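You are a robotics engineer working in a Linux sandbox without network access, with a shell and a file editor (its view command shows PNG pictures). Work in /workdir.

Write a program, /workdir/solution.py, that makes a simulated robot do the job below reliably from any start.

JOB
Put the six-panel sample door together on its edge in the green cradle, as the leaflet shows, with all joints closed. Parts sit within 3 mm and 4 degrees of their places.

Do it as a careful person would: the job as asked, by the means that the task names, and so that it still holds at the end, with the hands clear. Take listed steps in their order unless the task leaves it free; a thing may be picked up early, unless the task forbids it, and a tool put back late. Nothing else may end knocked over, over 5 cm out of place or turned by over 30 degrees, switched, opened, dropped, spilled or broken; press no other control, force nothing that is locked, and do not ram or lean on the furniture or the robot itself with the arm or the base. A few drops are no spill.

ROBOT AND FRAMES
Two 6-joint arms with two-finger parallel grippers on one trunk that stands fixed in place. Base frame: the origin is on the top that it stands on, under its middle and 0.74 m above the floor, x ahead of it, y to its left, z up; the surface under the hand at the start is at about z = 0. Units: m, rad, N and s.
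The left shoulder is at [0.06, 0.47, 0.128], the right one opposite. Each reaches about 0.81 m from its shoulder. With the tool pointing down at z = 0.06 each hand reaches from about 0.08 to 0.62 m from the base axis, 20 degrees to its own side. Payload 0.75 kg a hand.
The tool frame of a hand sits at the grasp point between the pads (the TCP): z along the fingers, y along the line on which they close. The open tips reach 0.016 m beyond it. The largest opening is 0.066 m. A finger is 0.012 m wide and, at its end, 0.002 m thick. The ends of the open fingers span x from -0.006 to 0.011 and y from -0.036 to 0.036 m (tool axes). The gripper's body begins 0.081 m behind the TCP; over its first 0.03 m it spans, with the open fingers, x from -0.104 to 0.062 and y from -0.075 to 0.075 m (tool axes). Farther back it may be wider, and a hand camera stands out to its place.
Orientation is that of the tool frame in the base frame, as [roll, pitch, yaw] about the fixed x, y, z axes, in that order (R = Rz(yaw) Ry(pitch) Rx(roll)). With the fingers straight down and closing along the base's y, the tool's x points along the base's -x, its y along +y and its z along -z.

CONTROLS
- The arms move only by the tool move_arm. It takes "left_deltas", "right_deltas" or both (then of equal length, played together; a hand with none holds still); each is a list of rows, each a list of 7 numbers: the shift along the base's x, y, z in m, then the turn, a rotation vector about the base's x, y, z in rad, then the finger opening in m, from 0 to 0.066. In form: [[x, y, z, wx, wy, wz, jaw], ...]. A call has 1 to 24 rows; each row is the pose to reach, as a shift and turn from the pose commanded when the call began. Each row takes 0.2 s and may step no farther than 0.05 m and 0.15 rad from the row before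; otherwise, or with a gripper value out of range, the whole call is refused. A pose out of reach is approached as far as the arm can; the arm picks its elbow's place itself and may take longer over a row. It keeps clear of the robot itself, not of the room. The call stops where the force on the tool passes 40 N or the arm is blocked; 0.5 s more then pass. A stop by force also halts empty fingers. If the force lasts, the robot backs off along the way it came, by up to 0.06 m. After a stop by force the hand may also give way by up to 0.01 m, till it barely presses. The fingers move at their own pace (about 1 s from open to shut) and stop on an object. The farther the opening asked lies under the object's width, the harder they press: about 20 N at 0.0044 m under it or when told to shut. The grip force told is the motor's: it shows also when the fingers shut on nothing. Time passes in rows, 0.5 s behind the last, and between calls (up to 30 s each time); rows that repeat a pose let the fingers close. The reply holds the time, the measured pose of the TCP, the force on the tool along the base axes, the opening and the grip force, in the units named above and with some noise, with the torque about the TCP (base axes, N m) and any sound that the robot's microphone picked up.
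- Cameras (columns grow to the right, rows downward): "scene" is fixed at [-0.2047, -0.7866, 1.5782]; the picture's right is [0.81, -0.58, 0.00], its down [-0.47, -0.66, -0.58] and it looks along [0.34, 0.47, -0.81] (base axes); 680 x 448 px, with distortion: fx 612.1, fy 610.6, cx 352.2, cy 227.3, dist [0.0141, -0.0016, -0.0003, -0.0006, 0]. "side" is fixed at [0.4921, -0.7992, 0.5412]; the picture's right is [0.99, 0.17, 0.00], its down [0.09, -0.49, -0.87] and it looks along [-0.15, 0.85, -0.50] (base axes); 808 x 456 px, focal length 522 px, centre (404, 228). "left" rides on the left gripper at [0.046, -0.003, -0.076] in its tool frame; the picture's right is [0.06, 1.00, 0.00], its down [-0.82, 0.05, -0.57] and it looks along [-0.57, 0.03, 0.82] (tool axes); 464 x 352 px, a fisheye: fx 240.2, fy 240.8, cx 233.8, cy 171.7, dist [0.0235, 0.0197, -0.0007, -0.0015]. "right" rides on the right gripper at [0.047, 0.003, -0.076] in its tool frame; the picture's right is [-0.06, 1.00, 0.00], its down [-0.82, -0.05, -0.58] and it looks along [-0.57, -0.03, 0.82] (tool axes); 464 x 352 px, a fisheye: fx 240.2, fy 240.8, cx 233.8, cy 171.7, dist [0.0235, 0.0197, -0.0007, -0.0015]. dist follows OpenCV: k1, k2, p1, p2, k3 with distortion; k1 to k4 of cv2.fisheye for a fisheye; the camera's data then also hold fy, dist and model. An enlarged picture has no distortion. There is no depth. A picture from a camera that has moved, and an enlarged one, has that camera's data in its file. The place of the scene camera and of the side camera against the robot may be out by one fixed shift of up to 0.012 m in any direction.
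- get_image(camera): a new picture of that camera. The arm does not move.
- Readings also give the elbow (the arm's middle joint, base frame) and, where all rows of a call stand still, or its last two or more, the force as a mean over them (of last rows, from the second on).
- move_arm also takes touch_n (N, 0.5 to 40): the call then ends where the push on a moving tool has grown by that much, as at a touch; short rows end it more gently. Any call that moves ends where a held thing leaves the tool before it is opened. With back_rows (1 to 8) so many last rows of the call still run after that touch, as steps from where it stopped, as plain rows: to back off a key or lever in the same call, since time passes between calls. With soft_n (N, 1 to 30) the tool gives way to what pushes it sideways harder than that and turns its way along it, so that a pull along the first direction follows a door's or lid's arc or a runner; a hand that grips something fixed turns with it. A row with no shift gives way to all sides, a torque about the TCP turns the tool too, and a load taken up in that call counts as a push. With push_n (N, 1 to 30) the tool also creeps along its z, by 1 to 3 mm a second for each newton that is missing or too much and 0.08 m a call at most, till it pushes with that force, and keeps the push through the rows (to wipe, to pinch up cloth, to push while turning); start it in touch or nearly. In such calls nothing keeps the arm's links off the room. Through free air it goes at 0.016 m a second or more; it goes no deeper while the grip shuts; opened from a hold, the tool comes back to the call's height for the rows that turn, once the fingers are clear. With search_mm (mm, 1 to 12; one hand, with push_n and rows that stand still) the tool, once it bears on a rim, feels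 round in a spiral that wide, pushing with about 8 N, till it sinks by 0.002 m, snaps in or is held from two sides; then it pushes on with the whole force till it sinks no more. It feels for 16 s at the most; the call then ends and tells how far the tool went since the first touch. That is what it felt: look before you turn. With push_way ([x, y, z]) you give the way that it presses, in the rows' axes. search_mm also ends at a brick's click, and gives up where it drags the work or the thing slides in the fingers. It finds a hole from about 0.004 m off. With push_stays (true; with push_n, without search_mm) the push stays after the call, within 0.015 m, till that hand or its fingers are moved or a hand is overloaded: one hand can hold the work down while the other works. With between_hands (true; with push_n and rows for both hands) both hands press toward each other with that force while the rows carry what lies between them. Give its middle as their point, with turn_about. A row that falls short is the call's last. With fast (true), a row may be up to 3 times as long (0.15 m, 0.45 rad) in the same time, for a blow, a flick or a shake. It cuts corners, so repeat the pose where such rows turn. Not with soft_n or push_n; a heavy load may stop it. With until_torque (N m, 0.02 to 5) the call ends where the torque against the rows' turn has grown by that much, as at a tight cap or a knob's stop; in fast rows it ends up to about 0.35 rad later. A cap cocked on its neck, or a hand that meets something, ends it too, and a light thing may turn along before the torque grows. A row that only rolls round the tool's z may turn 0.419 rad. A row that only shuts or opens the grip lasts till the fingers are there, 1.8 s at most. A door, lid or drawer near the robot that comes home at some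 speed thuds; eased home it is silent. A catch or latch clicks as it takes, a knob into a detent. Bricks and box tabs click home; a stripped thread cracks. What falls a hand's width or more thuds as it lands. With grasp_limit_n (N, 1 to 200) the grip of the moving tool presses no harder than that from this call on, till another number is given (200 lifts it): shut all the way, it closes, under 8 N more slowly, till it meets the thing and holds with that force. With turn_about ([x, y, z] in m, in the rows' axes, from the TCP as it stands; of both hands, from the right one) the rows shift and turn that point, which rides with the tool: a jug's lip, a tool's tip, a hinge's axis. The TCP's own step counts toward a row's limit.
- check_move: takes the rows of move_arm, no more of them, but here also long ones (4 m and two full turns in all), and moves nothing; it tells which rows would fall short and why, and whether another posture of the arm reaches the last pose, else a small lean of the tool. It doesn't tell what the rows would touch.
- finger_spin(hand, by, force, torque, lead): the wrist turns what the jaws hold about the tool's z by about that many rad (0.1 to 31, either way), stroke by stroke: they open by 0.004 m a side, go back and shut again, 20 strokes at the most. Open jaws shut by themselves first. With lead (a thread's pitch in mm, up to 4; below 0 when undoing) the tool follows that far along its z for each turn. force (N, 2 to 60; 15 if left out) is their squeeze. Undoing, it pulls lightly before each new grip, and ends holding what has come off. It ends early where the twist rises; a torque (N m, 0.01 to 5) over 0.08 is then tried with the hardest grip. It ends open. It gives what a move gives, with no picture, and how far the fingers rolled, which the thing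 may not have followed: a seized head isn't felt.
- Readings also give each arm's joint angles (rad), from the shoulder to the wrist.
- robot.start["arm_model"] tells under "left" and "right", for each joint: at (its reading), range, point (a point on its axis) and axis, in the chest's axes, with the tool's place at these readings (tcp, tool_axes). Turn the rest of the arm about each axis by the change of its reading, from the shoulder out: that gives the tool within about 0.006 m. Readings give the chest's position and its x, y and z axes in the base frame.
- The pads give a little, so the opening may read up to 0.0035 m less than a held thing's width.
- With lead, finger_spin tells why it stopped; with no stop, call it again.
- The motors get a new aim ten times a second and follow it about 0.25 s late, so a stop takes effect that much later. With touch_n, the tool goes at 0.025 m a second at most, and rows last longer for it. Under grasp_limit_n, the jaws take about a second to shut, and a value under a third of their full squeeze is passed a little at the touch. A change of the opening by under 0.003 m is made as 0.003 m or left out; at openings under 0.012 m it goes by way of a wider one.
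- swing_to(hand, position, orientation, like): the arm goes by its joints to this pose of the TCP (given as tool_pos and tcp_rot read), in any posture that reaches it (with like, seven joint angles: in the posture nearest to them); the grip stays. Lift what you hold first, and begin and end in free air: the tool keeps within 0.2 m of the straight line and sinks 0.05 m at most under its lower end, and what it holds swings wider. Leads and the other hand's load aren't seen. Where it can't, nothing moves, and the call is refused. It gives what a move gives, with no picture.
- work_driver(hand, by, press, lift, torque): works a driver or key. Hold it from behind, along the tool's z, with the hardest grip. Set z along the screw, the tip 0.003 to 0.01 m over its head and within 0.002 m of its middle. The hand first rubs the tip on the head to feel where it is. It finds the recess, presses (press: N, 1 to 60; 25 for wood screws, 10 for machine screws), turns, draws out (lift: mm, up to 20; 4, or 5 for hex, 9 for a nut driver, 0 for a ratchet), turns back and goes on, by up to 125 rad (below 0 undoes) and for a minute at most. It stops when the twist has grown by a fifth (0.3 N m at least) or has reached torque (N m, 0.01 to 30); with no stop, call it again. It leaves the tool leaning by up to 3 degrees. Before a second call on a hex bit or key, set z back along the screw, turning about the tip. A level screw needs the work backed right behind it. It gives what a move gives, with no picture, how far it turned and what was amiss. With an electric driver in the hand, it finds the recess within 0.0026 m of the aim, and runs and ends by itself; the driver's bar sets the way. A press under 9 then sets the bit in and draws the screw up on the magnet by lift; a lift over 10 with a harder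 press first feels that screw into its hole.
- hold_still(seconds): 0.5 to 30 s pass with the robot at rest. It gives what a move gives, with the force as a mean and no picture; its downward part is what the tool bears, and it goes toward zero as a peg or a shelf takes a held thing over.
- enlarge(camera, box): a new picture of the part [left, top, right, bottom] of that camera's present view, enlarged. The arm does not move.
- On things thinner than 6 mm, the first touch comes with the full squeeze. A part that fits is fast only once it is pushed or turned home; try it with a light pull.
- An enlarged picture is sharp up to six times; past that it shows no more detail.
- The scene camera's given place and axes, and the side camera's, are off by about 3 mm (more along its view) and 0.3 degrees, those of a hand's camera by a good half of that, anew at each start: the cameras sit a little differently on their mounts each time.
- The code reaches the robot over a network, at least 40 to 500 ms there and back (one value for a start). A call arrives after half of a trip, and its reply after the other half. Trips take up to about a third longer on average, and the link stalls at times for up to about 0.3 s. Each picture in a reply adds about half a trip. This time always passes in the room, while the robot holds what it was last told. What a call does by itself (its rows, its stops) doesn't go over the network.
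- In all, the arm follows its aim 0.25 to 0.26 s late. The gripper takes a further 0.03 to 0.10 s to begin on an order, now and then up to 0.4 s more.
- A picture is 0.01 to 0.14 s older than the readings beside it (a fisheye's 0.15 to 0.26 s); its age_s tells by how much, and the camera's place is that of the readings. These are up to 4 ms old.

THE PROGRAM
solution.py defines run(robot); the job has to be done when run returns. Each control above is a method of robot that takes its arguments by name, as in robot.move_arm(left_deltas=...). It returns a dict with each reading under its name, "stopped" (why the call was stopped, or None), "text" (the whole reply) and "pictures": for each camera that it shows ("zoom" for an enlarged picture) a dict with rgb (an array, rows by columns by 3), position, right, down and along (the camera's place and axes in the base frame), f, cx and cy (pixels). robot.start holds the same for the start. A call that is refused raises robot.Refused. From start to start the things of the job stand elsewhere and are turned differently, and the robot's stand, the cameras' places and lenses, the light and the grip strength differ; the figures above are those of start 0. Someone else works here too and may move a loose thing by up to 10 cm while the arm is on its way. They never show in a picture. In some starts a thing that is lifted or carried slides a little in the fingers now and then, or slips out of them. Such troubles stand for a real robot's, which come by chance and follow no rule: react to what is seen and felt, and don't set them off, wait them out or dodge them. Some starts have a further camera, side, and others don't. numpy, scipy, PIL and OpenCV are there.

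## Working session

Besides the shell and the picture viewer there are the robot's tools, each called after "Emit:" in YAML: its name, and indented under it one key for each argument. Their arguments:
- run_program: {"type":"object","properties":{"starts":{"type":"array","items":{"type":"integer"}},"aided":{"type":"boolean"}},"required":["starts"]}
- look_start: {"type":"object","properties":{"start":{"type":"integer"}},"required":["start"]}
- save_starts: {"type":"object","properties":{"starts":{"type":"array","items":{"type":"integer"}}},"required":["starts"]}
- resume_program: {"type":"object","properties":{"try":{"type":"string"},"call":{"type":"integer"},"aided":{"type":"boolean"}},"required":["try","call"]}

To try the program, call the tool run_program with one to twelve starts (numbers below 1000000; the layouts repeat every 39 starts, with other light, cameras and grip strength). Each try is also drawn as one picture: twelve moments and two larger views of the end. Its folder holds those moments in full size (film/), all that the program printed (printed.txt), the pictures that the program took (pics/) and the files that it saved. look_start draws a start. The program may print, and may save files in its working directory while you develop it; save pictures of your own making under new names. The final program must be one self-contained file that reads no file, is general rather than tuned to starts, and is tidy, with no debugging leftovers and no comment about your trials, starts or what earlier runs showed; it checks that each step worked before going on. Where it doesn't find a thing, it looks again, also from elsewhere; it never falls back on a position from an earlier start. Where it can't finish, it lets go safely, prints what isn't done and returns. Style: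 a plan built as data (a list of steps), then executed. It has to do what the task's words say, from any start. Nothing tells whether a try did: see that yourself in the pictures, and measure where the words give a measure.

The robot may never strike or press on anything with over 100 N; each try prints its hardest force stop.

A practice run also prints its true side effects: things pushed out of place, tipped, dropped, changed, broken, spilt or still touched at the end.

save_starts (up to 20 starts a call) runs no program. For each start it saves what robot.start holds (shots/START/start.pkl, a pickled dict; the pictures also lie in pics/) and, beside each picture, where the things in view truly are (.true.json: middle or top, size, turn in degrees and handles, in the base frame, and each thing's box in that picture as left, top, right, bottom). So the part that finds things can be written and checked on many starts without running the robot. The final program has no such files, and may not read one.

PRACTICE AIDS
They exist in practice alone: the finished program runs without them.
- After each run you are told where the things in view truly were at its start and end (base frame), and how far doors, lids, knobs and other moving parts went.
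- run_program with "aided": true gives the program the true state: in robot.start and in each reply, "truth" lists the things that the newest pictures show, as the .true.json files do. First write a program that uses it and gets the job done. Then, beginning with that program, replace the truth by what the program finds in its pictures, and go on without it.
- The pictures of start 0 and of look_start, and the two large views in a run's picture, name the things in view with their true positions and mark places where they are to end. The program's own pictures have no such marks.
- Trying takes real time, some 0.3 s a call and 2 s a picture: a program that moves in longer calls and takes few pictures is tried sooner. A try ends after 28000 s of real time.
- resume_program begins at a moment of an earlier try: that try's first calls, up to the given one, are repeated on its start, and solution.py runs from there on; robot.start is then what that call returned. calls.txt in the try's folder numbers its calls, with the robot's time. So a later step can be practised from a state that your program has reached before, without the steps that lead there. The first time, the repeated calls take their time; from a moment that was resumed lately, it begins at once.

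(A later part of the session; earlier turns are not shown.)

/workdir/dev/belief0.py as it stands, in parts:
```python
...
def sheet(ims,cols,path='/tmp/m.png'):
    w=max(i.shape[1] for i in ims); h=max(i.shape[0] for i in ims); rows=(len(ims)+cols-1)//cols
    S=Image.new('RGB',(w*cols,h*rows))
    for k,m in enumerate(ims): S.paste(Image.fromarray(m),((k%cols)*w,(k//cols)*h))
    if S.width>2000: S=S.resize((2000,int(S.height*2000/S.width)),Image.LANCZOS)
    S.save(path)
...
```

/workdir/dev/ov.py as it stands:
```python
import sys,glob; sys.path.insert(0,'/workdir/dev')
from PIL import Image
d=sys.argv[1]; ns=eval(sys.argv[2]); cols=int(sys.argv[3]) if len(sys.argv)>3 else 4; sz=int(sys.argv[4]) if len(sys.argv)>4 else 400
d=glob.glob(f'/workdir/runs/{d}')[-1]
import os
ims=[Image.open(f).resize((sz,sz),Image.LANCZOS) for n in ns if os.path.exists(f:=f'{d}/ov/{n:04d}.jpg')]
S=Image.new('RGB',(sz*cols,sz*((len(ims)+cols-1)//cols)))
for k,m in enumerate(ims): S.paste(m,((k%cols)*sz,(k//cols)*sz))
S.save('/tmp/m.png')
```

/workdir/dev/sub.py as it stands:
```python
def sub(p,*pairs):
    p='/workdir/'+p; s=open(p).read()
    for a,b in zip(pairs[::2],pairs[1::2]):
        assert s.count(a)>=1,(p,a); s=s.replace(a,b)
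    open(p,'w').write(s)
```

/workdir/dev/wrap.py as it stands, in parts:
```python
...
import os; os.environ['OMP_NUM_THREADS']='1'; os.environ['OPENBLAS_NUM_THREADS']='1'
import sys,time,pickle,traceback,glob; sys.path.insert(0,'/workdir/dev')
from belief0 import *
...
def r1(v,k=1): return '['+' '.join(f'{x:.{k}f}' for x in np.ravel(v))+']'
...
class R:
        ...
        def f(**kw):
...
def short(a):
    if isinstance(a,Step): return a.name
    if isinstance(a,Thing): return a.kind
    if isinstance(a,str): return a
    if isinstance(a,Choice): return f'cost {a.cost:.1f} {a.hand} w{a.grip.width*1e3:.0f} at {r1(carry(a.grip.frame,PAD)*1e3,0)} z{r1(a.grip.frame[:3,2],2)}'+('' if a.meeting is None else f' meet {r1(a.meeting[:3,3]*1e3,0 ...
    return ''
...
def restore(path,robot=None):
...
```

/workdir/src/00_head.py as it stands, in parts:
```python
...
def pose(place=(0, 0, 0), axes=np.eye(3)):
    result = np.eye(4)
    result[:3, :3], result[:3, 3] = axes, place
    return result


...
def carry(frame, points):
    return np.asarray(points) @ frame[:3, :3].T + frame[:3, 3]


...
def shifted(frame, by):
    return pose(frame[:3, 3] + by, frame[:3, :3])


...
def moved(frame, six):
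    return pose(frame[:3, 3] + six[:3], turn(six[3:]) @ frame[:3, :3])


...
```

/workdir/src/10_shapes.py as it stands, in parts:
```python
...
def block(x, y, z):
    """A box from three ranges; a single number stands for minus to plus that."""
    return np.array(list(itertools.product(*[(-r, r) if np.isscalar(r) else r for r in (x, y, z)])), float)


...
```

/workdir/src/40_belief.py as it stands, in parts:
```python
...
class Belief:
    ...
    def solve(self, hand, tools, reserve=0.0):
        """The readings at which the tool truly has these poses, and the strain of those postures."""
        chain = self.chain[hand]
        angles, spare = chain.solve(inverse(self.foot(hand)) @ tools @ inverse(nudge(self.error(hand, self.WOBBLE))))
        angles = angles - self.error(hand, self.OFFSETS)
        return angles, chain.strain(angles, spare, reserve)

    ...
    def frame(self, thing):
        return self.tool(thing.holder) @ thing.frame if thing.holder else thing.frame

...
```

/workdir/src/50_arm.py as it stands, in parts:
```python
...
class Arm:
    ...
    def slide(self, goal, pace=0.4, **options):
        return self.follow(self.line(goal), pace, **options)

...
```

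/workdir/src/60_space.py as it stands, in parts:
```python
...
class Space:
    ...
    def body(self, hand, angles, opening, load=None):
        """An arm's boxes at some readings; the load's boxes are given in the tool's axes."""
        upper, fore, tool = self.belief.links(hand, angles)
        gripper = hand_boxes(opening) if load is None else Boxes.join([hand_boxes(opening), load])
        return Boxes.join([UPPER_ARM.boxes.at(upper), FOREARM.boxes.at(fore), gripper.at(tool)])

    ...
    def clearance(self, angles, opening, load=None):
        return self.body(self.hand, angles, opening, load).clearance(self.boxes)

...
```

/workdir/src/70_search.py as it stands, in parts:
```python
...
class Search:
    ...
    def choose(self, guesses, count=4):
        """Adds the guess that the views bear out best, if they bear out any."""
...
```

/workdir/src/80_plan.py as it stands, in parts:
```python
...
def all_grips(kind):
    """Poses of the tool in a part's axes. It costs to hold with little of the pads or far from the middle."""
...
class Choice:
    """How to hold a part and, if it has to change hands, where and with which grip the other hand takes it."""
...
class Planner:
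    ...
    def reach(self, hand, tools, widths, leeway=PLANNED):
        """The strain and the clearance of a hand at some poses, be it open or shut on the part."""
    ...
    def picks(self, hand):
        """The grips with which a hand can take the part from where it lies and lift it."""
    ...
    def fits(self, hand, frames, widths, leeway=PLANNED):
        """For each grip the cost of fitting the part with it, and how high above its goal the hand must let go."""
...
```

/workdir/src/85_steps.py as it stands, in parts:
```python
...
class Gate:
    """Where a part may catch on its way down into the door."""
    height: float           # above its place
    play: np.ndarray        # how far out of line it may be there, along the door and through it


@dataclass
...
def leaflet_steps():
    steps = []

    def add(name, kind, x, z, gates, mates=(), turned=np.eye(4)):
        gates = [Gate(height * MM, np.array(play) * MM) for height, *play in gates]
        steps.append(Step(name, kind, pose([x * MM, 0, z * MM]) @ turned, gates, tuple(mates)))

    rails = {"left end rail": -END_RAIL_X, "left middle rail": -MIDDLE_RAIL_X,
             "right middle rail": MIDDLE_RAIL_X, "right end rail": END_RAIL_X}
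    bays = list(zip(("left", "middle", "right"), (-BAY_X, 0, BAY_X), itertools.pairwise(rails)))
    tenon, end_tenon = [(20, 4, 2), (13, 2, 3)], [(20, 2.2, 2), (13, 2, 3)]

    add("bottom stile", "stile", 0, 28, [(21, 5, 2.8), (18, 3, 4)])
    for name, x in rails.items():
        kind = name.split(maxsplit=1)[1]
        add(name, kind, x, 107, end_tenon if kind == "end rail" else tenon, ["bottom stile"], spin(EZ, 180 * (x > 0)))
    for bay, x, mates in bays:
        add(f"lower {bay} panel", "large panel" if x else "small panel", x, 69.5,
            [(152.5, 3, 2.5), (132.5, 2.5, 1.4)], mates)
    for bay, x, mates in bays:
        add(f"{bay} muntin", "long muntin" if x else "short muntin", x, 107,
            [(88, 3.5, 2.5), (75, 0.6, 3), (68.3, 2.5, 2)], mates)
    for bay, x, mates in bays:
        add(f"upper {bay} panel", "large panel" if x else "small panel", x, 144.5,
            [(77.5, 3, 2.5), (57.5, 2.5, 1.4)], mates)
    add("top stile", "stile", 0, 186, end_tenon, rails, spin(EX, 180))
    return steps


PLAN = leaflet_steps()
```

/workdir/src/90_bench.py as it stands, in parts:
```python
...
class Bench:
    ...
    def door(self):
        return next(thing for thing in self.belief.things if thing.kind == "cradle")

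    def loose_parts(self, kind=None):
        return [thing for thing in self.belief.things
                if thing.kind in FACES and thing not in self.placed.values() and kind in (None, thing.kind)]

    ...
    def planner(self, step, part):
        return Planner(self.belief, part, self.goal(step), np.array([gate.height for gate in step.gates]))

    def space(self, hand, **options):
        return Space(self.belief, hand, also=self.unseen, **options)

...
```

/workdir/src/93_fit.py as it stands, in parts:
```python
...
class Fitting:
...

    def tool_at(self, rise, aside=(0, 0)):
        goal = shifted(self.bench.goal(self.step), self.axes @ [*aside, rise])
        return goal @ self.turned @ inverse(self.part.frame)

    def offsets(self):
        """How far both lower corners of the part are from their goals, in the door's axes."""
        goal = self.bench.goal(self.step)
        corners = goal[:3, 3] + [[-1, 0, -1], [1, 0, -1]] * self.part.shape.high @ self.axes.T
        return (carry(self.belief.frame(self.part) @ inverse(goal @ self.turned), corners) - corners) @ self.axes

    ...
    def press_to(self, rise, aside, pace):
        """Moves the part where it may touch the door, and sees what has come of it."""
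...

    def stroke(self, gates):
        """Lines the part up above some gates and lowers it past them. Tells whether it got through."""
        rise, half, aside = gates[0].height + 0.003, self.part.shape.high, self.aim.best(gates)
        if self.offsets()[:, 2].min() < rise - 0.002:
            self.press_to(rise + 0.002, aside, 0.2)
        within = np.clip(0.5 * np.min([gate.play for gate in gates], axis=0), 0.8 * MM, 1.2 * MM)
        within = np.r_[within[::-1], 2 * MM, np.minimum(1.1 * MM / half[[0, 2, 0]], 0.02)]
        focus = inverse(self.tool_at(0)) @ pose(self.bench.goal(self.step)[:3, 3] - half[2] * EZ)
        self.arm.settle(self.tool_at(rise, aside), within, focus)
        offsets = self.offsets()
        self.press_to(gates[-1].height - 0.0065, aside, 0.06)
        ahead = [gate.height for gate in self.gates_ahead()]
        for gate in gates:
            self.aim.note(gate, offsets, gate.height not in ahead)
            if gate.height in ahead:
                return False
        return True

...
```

```bash
cd /workdir; cat > /tmp/e.py <<'EOF'
import sys; sys.path.insert(0,'/workdir/dev')
from sub import sub
sub('src/85_steps.py',
'''    play: np.ndarray        # how far out of line it may be there, along the door and through it
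''','''    play: np.ndarray        # how far out of line it may be there, along the door and through it
    lead: int = 0           # which end goes past it first, if it is too tight for both at once: -1 left, 1 right
''',
'[Gate(height * MM, np.array(play) * MM) for height, *play in gates]','[Gate(gate[0] * MM, np.array(gate[1:3]) * MM, *gate[3:]) for gate in gates]',
'(75, 0.6, 3)','(75, 2, 3, -1 if x < 0 else 1)')
sub('src/93_fit.py',
'''    def tool_at(self, rise, aside=(0, 0)):
        goal = shifted(self.bench.goal(self.step), self.axes @ [*aside, rise])
''','''    def tool_at(self, rise, aside=(0, 0), tilt=0.0):
        goal = moved(self.bench.goal(self.step), np.r_[self.axes @ [*aside, rise], tilt * self.axes[:, 1]])
''',
'''    def stroke(self, gates):''','''    def toe_in(self, gate, aside):
        """Dips one end past a gate and eases the rail on that side away with it, so that the other end is free."""
        for rise, along, dip in ((5.5, -0.8, 3), (0, -0.8, 3), (0, 2.3, 3), (-3.5, 2, 0)):
            self.arm.slide(self.tool_at(gate.height + rise * MM, aside + [gate.lead * along * MM, 0],
                                        gate.lead * dip * MM / self.part.shape.high[0]), 0.06, free=False)

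    def stroke(self, gates):''',
'''        offsets = self.offsets()
        self.press_to(gates[-1]''','''        offsets = self.offsets()
        if gates[0].lead:
            self.toe_in(gates[0], aside)
        self.press_to(gates[-1]''')
EOF
python /tmp/e.py; cat > /tmp/t.py <<'EOF'
import sys; sys.path.insert(0,'/workdir/dev')
from wrap import *
for run in ('023_start11','023_start10','023_start7','023_start14'):
    job=restore(f'/workdir/runs/{run}/ck/9.pkl'); st=PLAN[9]; part=job.loose_parts(st.kind)[0]; pl=job.planner(st,part)
    print(run,r1(part.frame[:3,3]*1e3,0),'door',r1(job.door.frame[:3,3]*1e3,0))
    for h in HANDS:
        g=all_grips(part.kind); s,c=pl.reach(h,part.frame@g.frame,g.width); p=pl.picks(h); f=pl.fits(h,g.frame,g.width)
        print(' ',h,'reach',np.isfinite(s).sum(),'clear',(c>2.2*MM).sum(),'picks',len(p),r1(np.sort(p.cost)[:2]),'fits',np.isfinite(f[0]).sum(),r1(np.sort(f[0]+g.cost)[:2]))
    t=time.time()
    for k in range(3):
        b=Choice(np.inf)
        for h in HANDS: b=pl.choose(h,pl.picks(h),b)
        print('  ',short(b) if b.hand else None); pl=job.planner(st,part)
    print(time.time()-t)
EOF
python /tmp/t.py
```

```text
023_start11 [646 230 12] door [404 21 0]
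  left reach 395 clear 0 picks 0 [] fits 120 [2.7 3.0]
  right reach 0 clear 0 picks 0 [] fits 88 [2.8 3.1]
   None
   None
   None
0.19250965118408203
023_start10 [448 35 12] door [353 -32 -0]
  left reach 641 clear 9 picks 3 [3.7 3.8] fits 92 [2.8 3.1]
  right reach 335 clear 0 picks 0 [] fits 121 [2.7 3.0]
   None
   cost 19.4 left w20 at [-22 0 4] z[-0.17 0.00 -0.98] meet [323 72 217] next w20 at [11 0 0] z[-1.00 0.00 -0.00]
   cost 16.7 left w20 at [-22 0 4] z[-0.17 0.00 -0.98] meet [374 -49 325] next w20 at [11 0 -7] z[0.50 0.00 0.87]
5.62783145904541
023_start7 [578 400 12] door [401 24 0]
  left reach 1310 clear 181 picks 168 [0.3 0.4] fits 108 [2.7 3.0]
  right reach 0 clear 0 picks 0 [] fits 80 [2.8 3.1]
   cost 7.0 left w20 at [-11 0 7] z[-0.50 0.00 -0.87]
   cost 7.0 left w20 at [-11 0 7] z[-0.50 0.00 -0.87]
   cost 7.0 left w20 at [-11 0 7] z[-0.50 0.00 -0.87]
0.7683870792388916
023_start14 [357 558 12] door [400 18 0]
  left reach 1316 clear 79 picks 66 [0.9 1.0] fits 99 [2.7 2.8]
  right reach 0 clear 0 picks 0 [] fits 84 [2.8 2.8]
   cost 8.1 left w20 at [11 0 7] z[0.50 0.00 -0.87]
   cost 8.1 left w20 at [11 0 7] z[0.50 0.00 -0.87]
   cost 8.1 left w20 at [11 0 7] z[0.50 0.00 -0.87]
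0.7104122638702393
```

```bash
cd /workdir; cat > dev/plan_map.py <<'EOF'
# top view of a belief
import sys; sys.path.insert(0,'/workdir/dev')
from wrap import *
def topview(B,S=700):
    im=np.full((int(S*.9),int(S*1.3),3),230,np.uint8); P=lambda p:np.c_[(.65-p[:,1])*S,(.85-p[:,0])*S].astype(np.int32)
    for t in B.things:
        bx=t.shape.boxes.at(B.frame(t))
        for F,h in zip(bx.frames,bx.half): cv2.polylines(im,[cv2.convexHull(P(carry(F,block(*h))))],True,(0,0,0),1)
    c=B.corner; cv2.polylines(im,[P(np.array([[0,c[1]],c[:2],[c[0],-.7]]))],False,(255,0,0),1)
    for h in HANDS: cv2.circle(im,tuple(P(B.chain[h].shoulder[None])[0].tolist()),20,(0,0,255),1)
    return im
if __name__=='__main__': sheet([topview(restore(f'/workdir/runs/{a}.pkl').belief) for a in sys.argv[1:]],2)
EOF
python dev/plan_map.py 023_start11/ck/9 023_start10/ck/9; ls runs/023_start11/ov | head -20 | tr '\n' ' '; cp /tmp/m.png /tmp/m1.png; python dev/ov.py 023_start11 "range(0,22)" 4 400
```

```text
0040.jpg 0044.jpg 0047.jpg 0050.jpg 0054.jpg 0057.jpg 0060.jpg 0064.jpg 0066.jpg 0069.jpg 0072.jpg 0075.jpg 0079.jpg 0082.jpg 0084.jpg 0085.jpg 0087.jpg 0088.jpg 0093.jpg 0094.jpg Traceback (most recent call last):
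    fh = fp.fileno()
         ^^^^^^^^^
AttributeError: '_idat' object has no attribute 'fileno'

During handling of the above exception, another exception occurred:

Traceback (most recent call last):
  File "/workdir/dev/ov.py", line 9, in <module>
    S.save('/tmp/m.png')
    ~~~~~~^^^^^^^^^^^^^^
ValueError: cannot write empty image
```

View /tmp/m1.png

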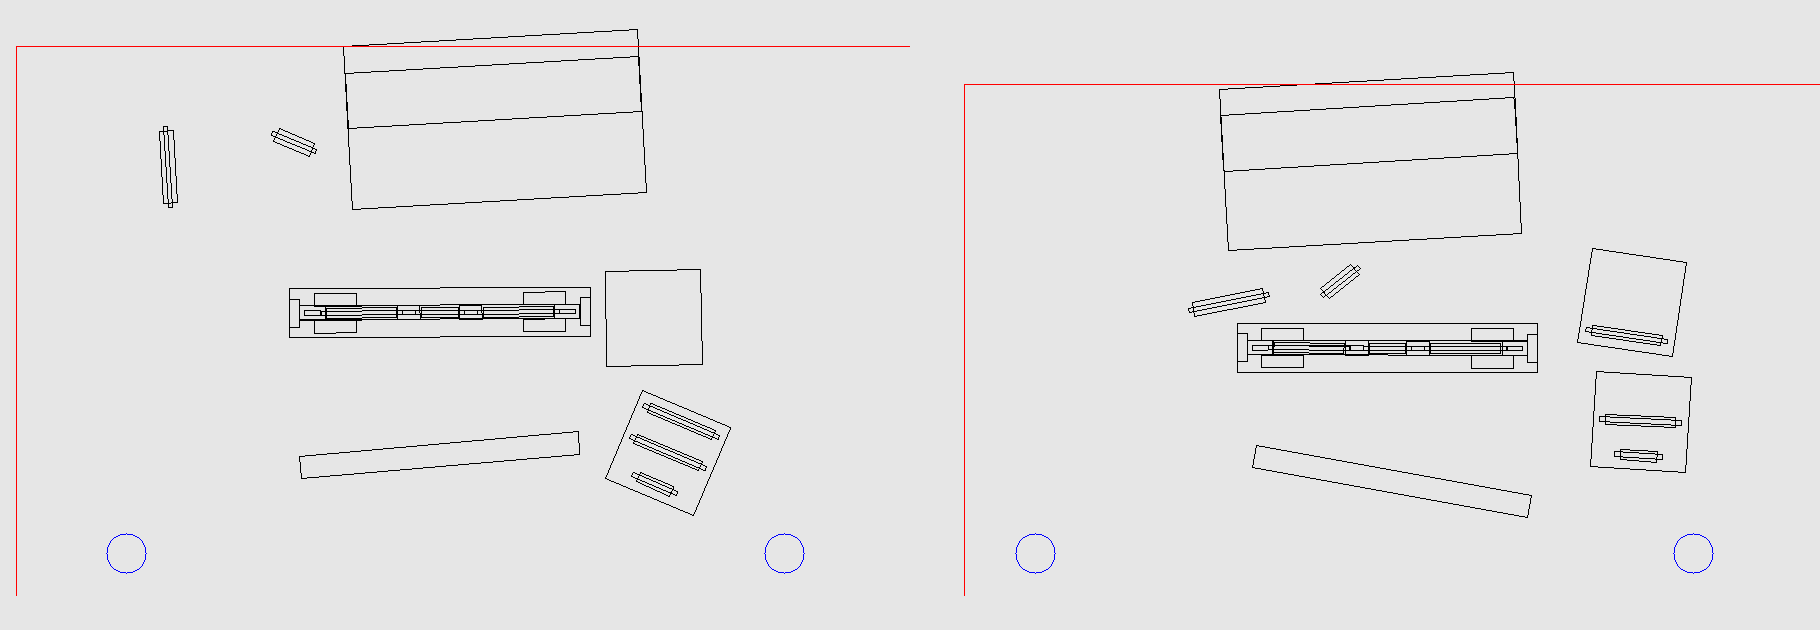

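View /workdir/shots/11/pics/000_side.png

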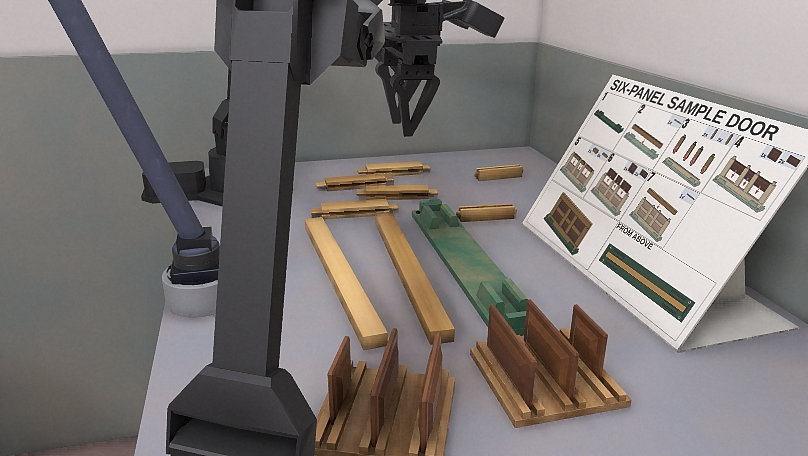

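```bash
cd /workdir; cat dev/t_plan.py; cat > /tmp/t.py <<'EOF'
import sys; sys.path.insert(0,'/workdir/dev')
from wrap import *
job=restore(f'/workdir/runs/023_start11/ck/9.pkl'); B=job.belief; st=PLAN[9]; part=job.loose_parts(st.kind)[0]; pl=job.planner(st,part)
h='left'; g=all_grips(part.kind); T=part.frame@g.frame; q,s=B.solve(h,T,0.07); ok=np.isfinite(s); g=g[ok]; q=q[ok]; T=T[ok]
obs={'stand':STAND,'walls':WALLS.at(pose(B.corner)),**{t.kind:t.shape.boxes.at(t.frame) for t in B.things if t.kind in('leaflet','long muntin','cradle') and t.place is None}}
C=np.array([[pl.space[h].body(h,q[i],g.width[i]+JAW_ROOM).clearance(o)[0] for o in obs.values()] for i in range(len(g))])*1e3
print(list(obs))
for i in np.argsort(-C.min(1))[:8]: print(r1(C[i]),g.width[i],r1(T[i,:3,2],2),r1(carry(g.frame[i],PAD)*1e3,0),r1(q[i],2))
EOF
python /tmp/t.py
```

```text
import os; os.environ['OMP_NUM_THREADS']='1'; os.environ['OPENBLAS_NUM_THREADS']='1'
import sys,pickle; sys.path.insert(0,'/workdir/dev')
from belief0 import *
def desc(T): return f"z{np.round(T[:3,2],2)} x{np.round(T[:3,0],1)}"
for s in eval(sys.argv[1]):
    B=pickle.load(open(f'/workdir/dev/beliefs/{s}.pkl','rb')); cr=[t for t in B.things if t.kind=='cradle'][0]
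    for t in B.things:
        if t.kind=='stile' and t.frame[0,2]<0: t.frame=t.frame@spin(EY,180)
        if t.kind=='end rail' and t.frame[1,0]>0: t.frame=t.frame@spin(EZ,180)
    print('start',s,cr.frame[:2,3]*1e3)
    for st in PLAN:
        t0=time.time(); best=Choice(np.inf); goal=cr.frame@st.place; bp=None
        for part in [t for t in B.things if t.kind==st.kind and t.place is None]:
            P=Planner(B,part,goal,st.gates)
            for h in HANDS:
                c=P.choose(h,P.picks(h),best)
                if c is not best: best,bp,BP=c,part,P
        if bp is None: print('  ',st.name,'NO PLAN'); bp=part
        else:
            g=best.grip if best.meeting is None else best.next_grip; h=best.hand if best.meeting is None else other(best.hand)
            c,tu,lg=BP.best_fits(h,np.array([g],GRIP).view(np.recarray))
            print(f"  {st.name:20s} {time.time()-t0:4.1f}s cost {best.cost:5.1f} {best.hand[0]}{'' if best.meeting is None else '>'+h[0]} pick {desc(bp.frame@best.grip.frame)} at {np.round(carry(best.grip.frame,PAD)*1e3)} fit {c[0]:.1f} w{g.width*1e3:.0f} {desc(st.place@tu[0]@g.frame)} at {np.round(carry(tu[0]@g.frame,PAD)*1e3)} letgo {lg[0]*1e3:.0f}",flush=True)
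        bp.frame=goal; bp.place=st.place
['stand', 'walls', 'cradle', 'leaflet', 'long muntin']
[-63.0 40.0 -43.6 -26.9 40.0] 0.024 [0.95 0.30 -0.00] [-22 -5 0] [-0.70 1.04 1.33 1.99 1.16 2.31]
[-63.0 40.0 -45.2 -25.8 40.0] 0.024 [0.95 0.30 -0.00] [-22 -3 0] [-0.70 1.04 1.34 1.99 1.17 2.30]
[-63.0 40.0 -41.0 -20.1 40.0] 0.024 [0.95 0.30 -0.00] [-22 -5 0] [-0.70 1.05 1.30 1.98 1.16 -0.81]
[-63.0 40.0 -46.8 -24.7 40.0] 0.024 [0.95 0.30 -0.00] [-22 0 0] [-0.70 1.03 1.36 1.99 1.17 2.30]
[-63.0 40.0 -42.5 -17.8 40.0] 0.024 [0.95 0.30 -0.00] [-22 -2 0] [-0.70 1.05 1.32 1.98 1.17 -0.82]
[-63.0 40.0 -48.4 -23.2 40.0] 0.024 [0.95 0.30 -0.00] [-22 3 0] [-0.70 1.02 1.37 1.99 1.18 2.29]
[-63.0 40.0 -44.1 -15.6 40.0] 0.024 [0.95 0.30 -0.00] [-22 0 0] [-0.70 1.04 1.33 1.98 1.17 -0.83]
[-63.0 40.0 -50.1 -21.6 40.0] 0.024 [0.95 0.30 -0.00] [-22 5 0] [-0.70 1.02 1.38 1.99 1.18 2.28]
```

```bash
cd /workdir; ls; ls dev src; wc -l src/*.py; cat solution.py
```

```text
dev
pics
runs
shots
solution.py
src
start0
dev:
__pycache__
b0.pkl
b1.pkl
base.py
belief0.py
beliefs
bundle.py
bundle2.py
calib.py
cradle_fit.py
driver.py
fake.py
kinfit.py
lib.py
lv.sh
mont.py
names.py
ortho.py
ov.py
plan_map.py
pm.py
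resume.txt
sag.py
src_old
src_old2
stats.py
sub.py
sysid.py
t_backlash.py
t_fric.py
t_fric2.py
t_plan.py
t_search.py
t_see.py
t_sup.py
top.py
truth0.json
wrap.py

src:
00_head.py
10_shapes.py
20_kin.py
30_edges.py
40_belief.py
50_arm.py
60_space.py
70_search.py
80_plan.py
85_steps.py
90_bench.py
91_find.py
92_take.py
93_fit.py
95_job.py
   110 src/00_head.py
   207 src/10_shapes.py
    84 src/20_kin.py
   196 src/30_edges.py
   276 src/40_belief.py
   175 src/50_arm.py
   107 src/60_space.py
   234 src/70_search.py
   191 src/80_plan.py
    51 src/85_steps.py
   130 src/90_bench.py
   125 src/91_find.py
   119 src/92_take.py
   179 src/93_fit.py
    91 src/95_job.py
  2275 total
import sys; sys.path.insert(0,'/workdir/dev')
from wrap import *
def run(robot):
    job,tag=begin(robot); k=int(tag or 0)
    try:
        for i in range(k,15):
            checkpoint(job,i); D.step=PLAN[i]; log('STEP',i,PLAN[i].name); carry_out(job,PLAN[i])
        checkpoint(job,15); print('doubtful',door.check_door(job))
    except Exception as e:
        log(traceback.format_exc()); print('ERR',getattr(D,'step',None) and D.step.name,repr(e)[:200])
    try: clear_away(job)
    except Exception as e: log(traceback.format_exc()); print('ERR clearing',repr(e)[:200])
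    print('calls',D.n,'real',round(time.time()-D.t0),'cpu',round(time.process_time()))
```

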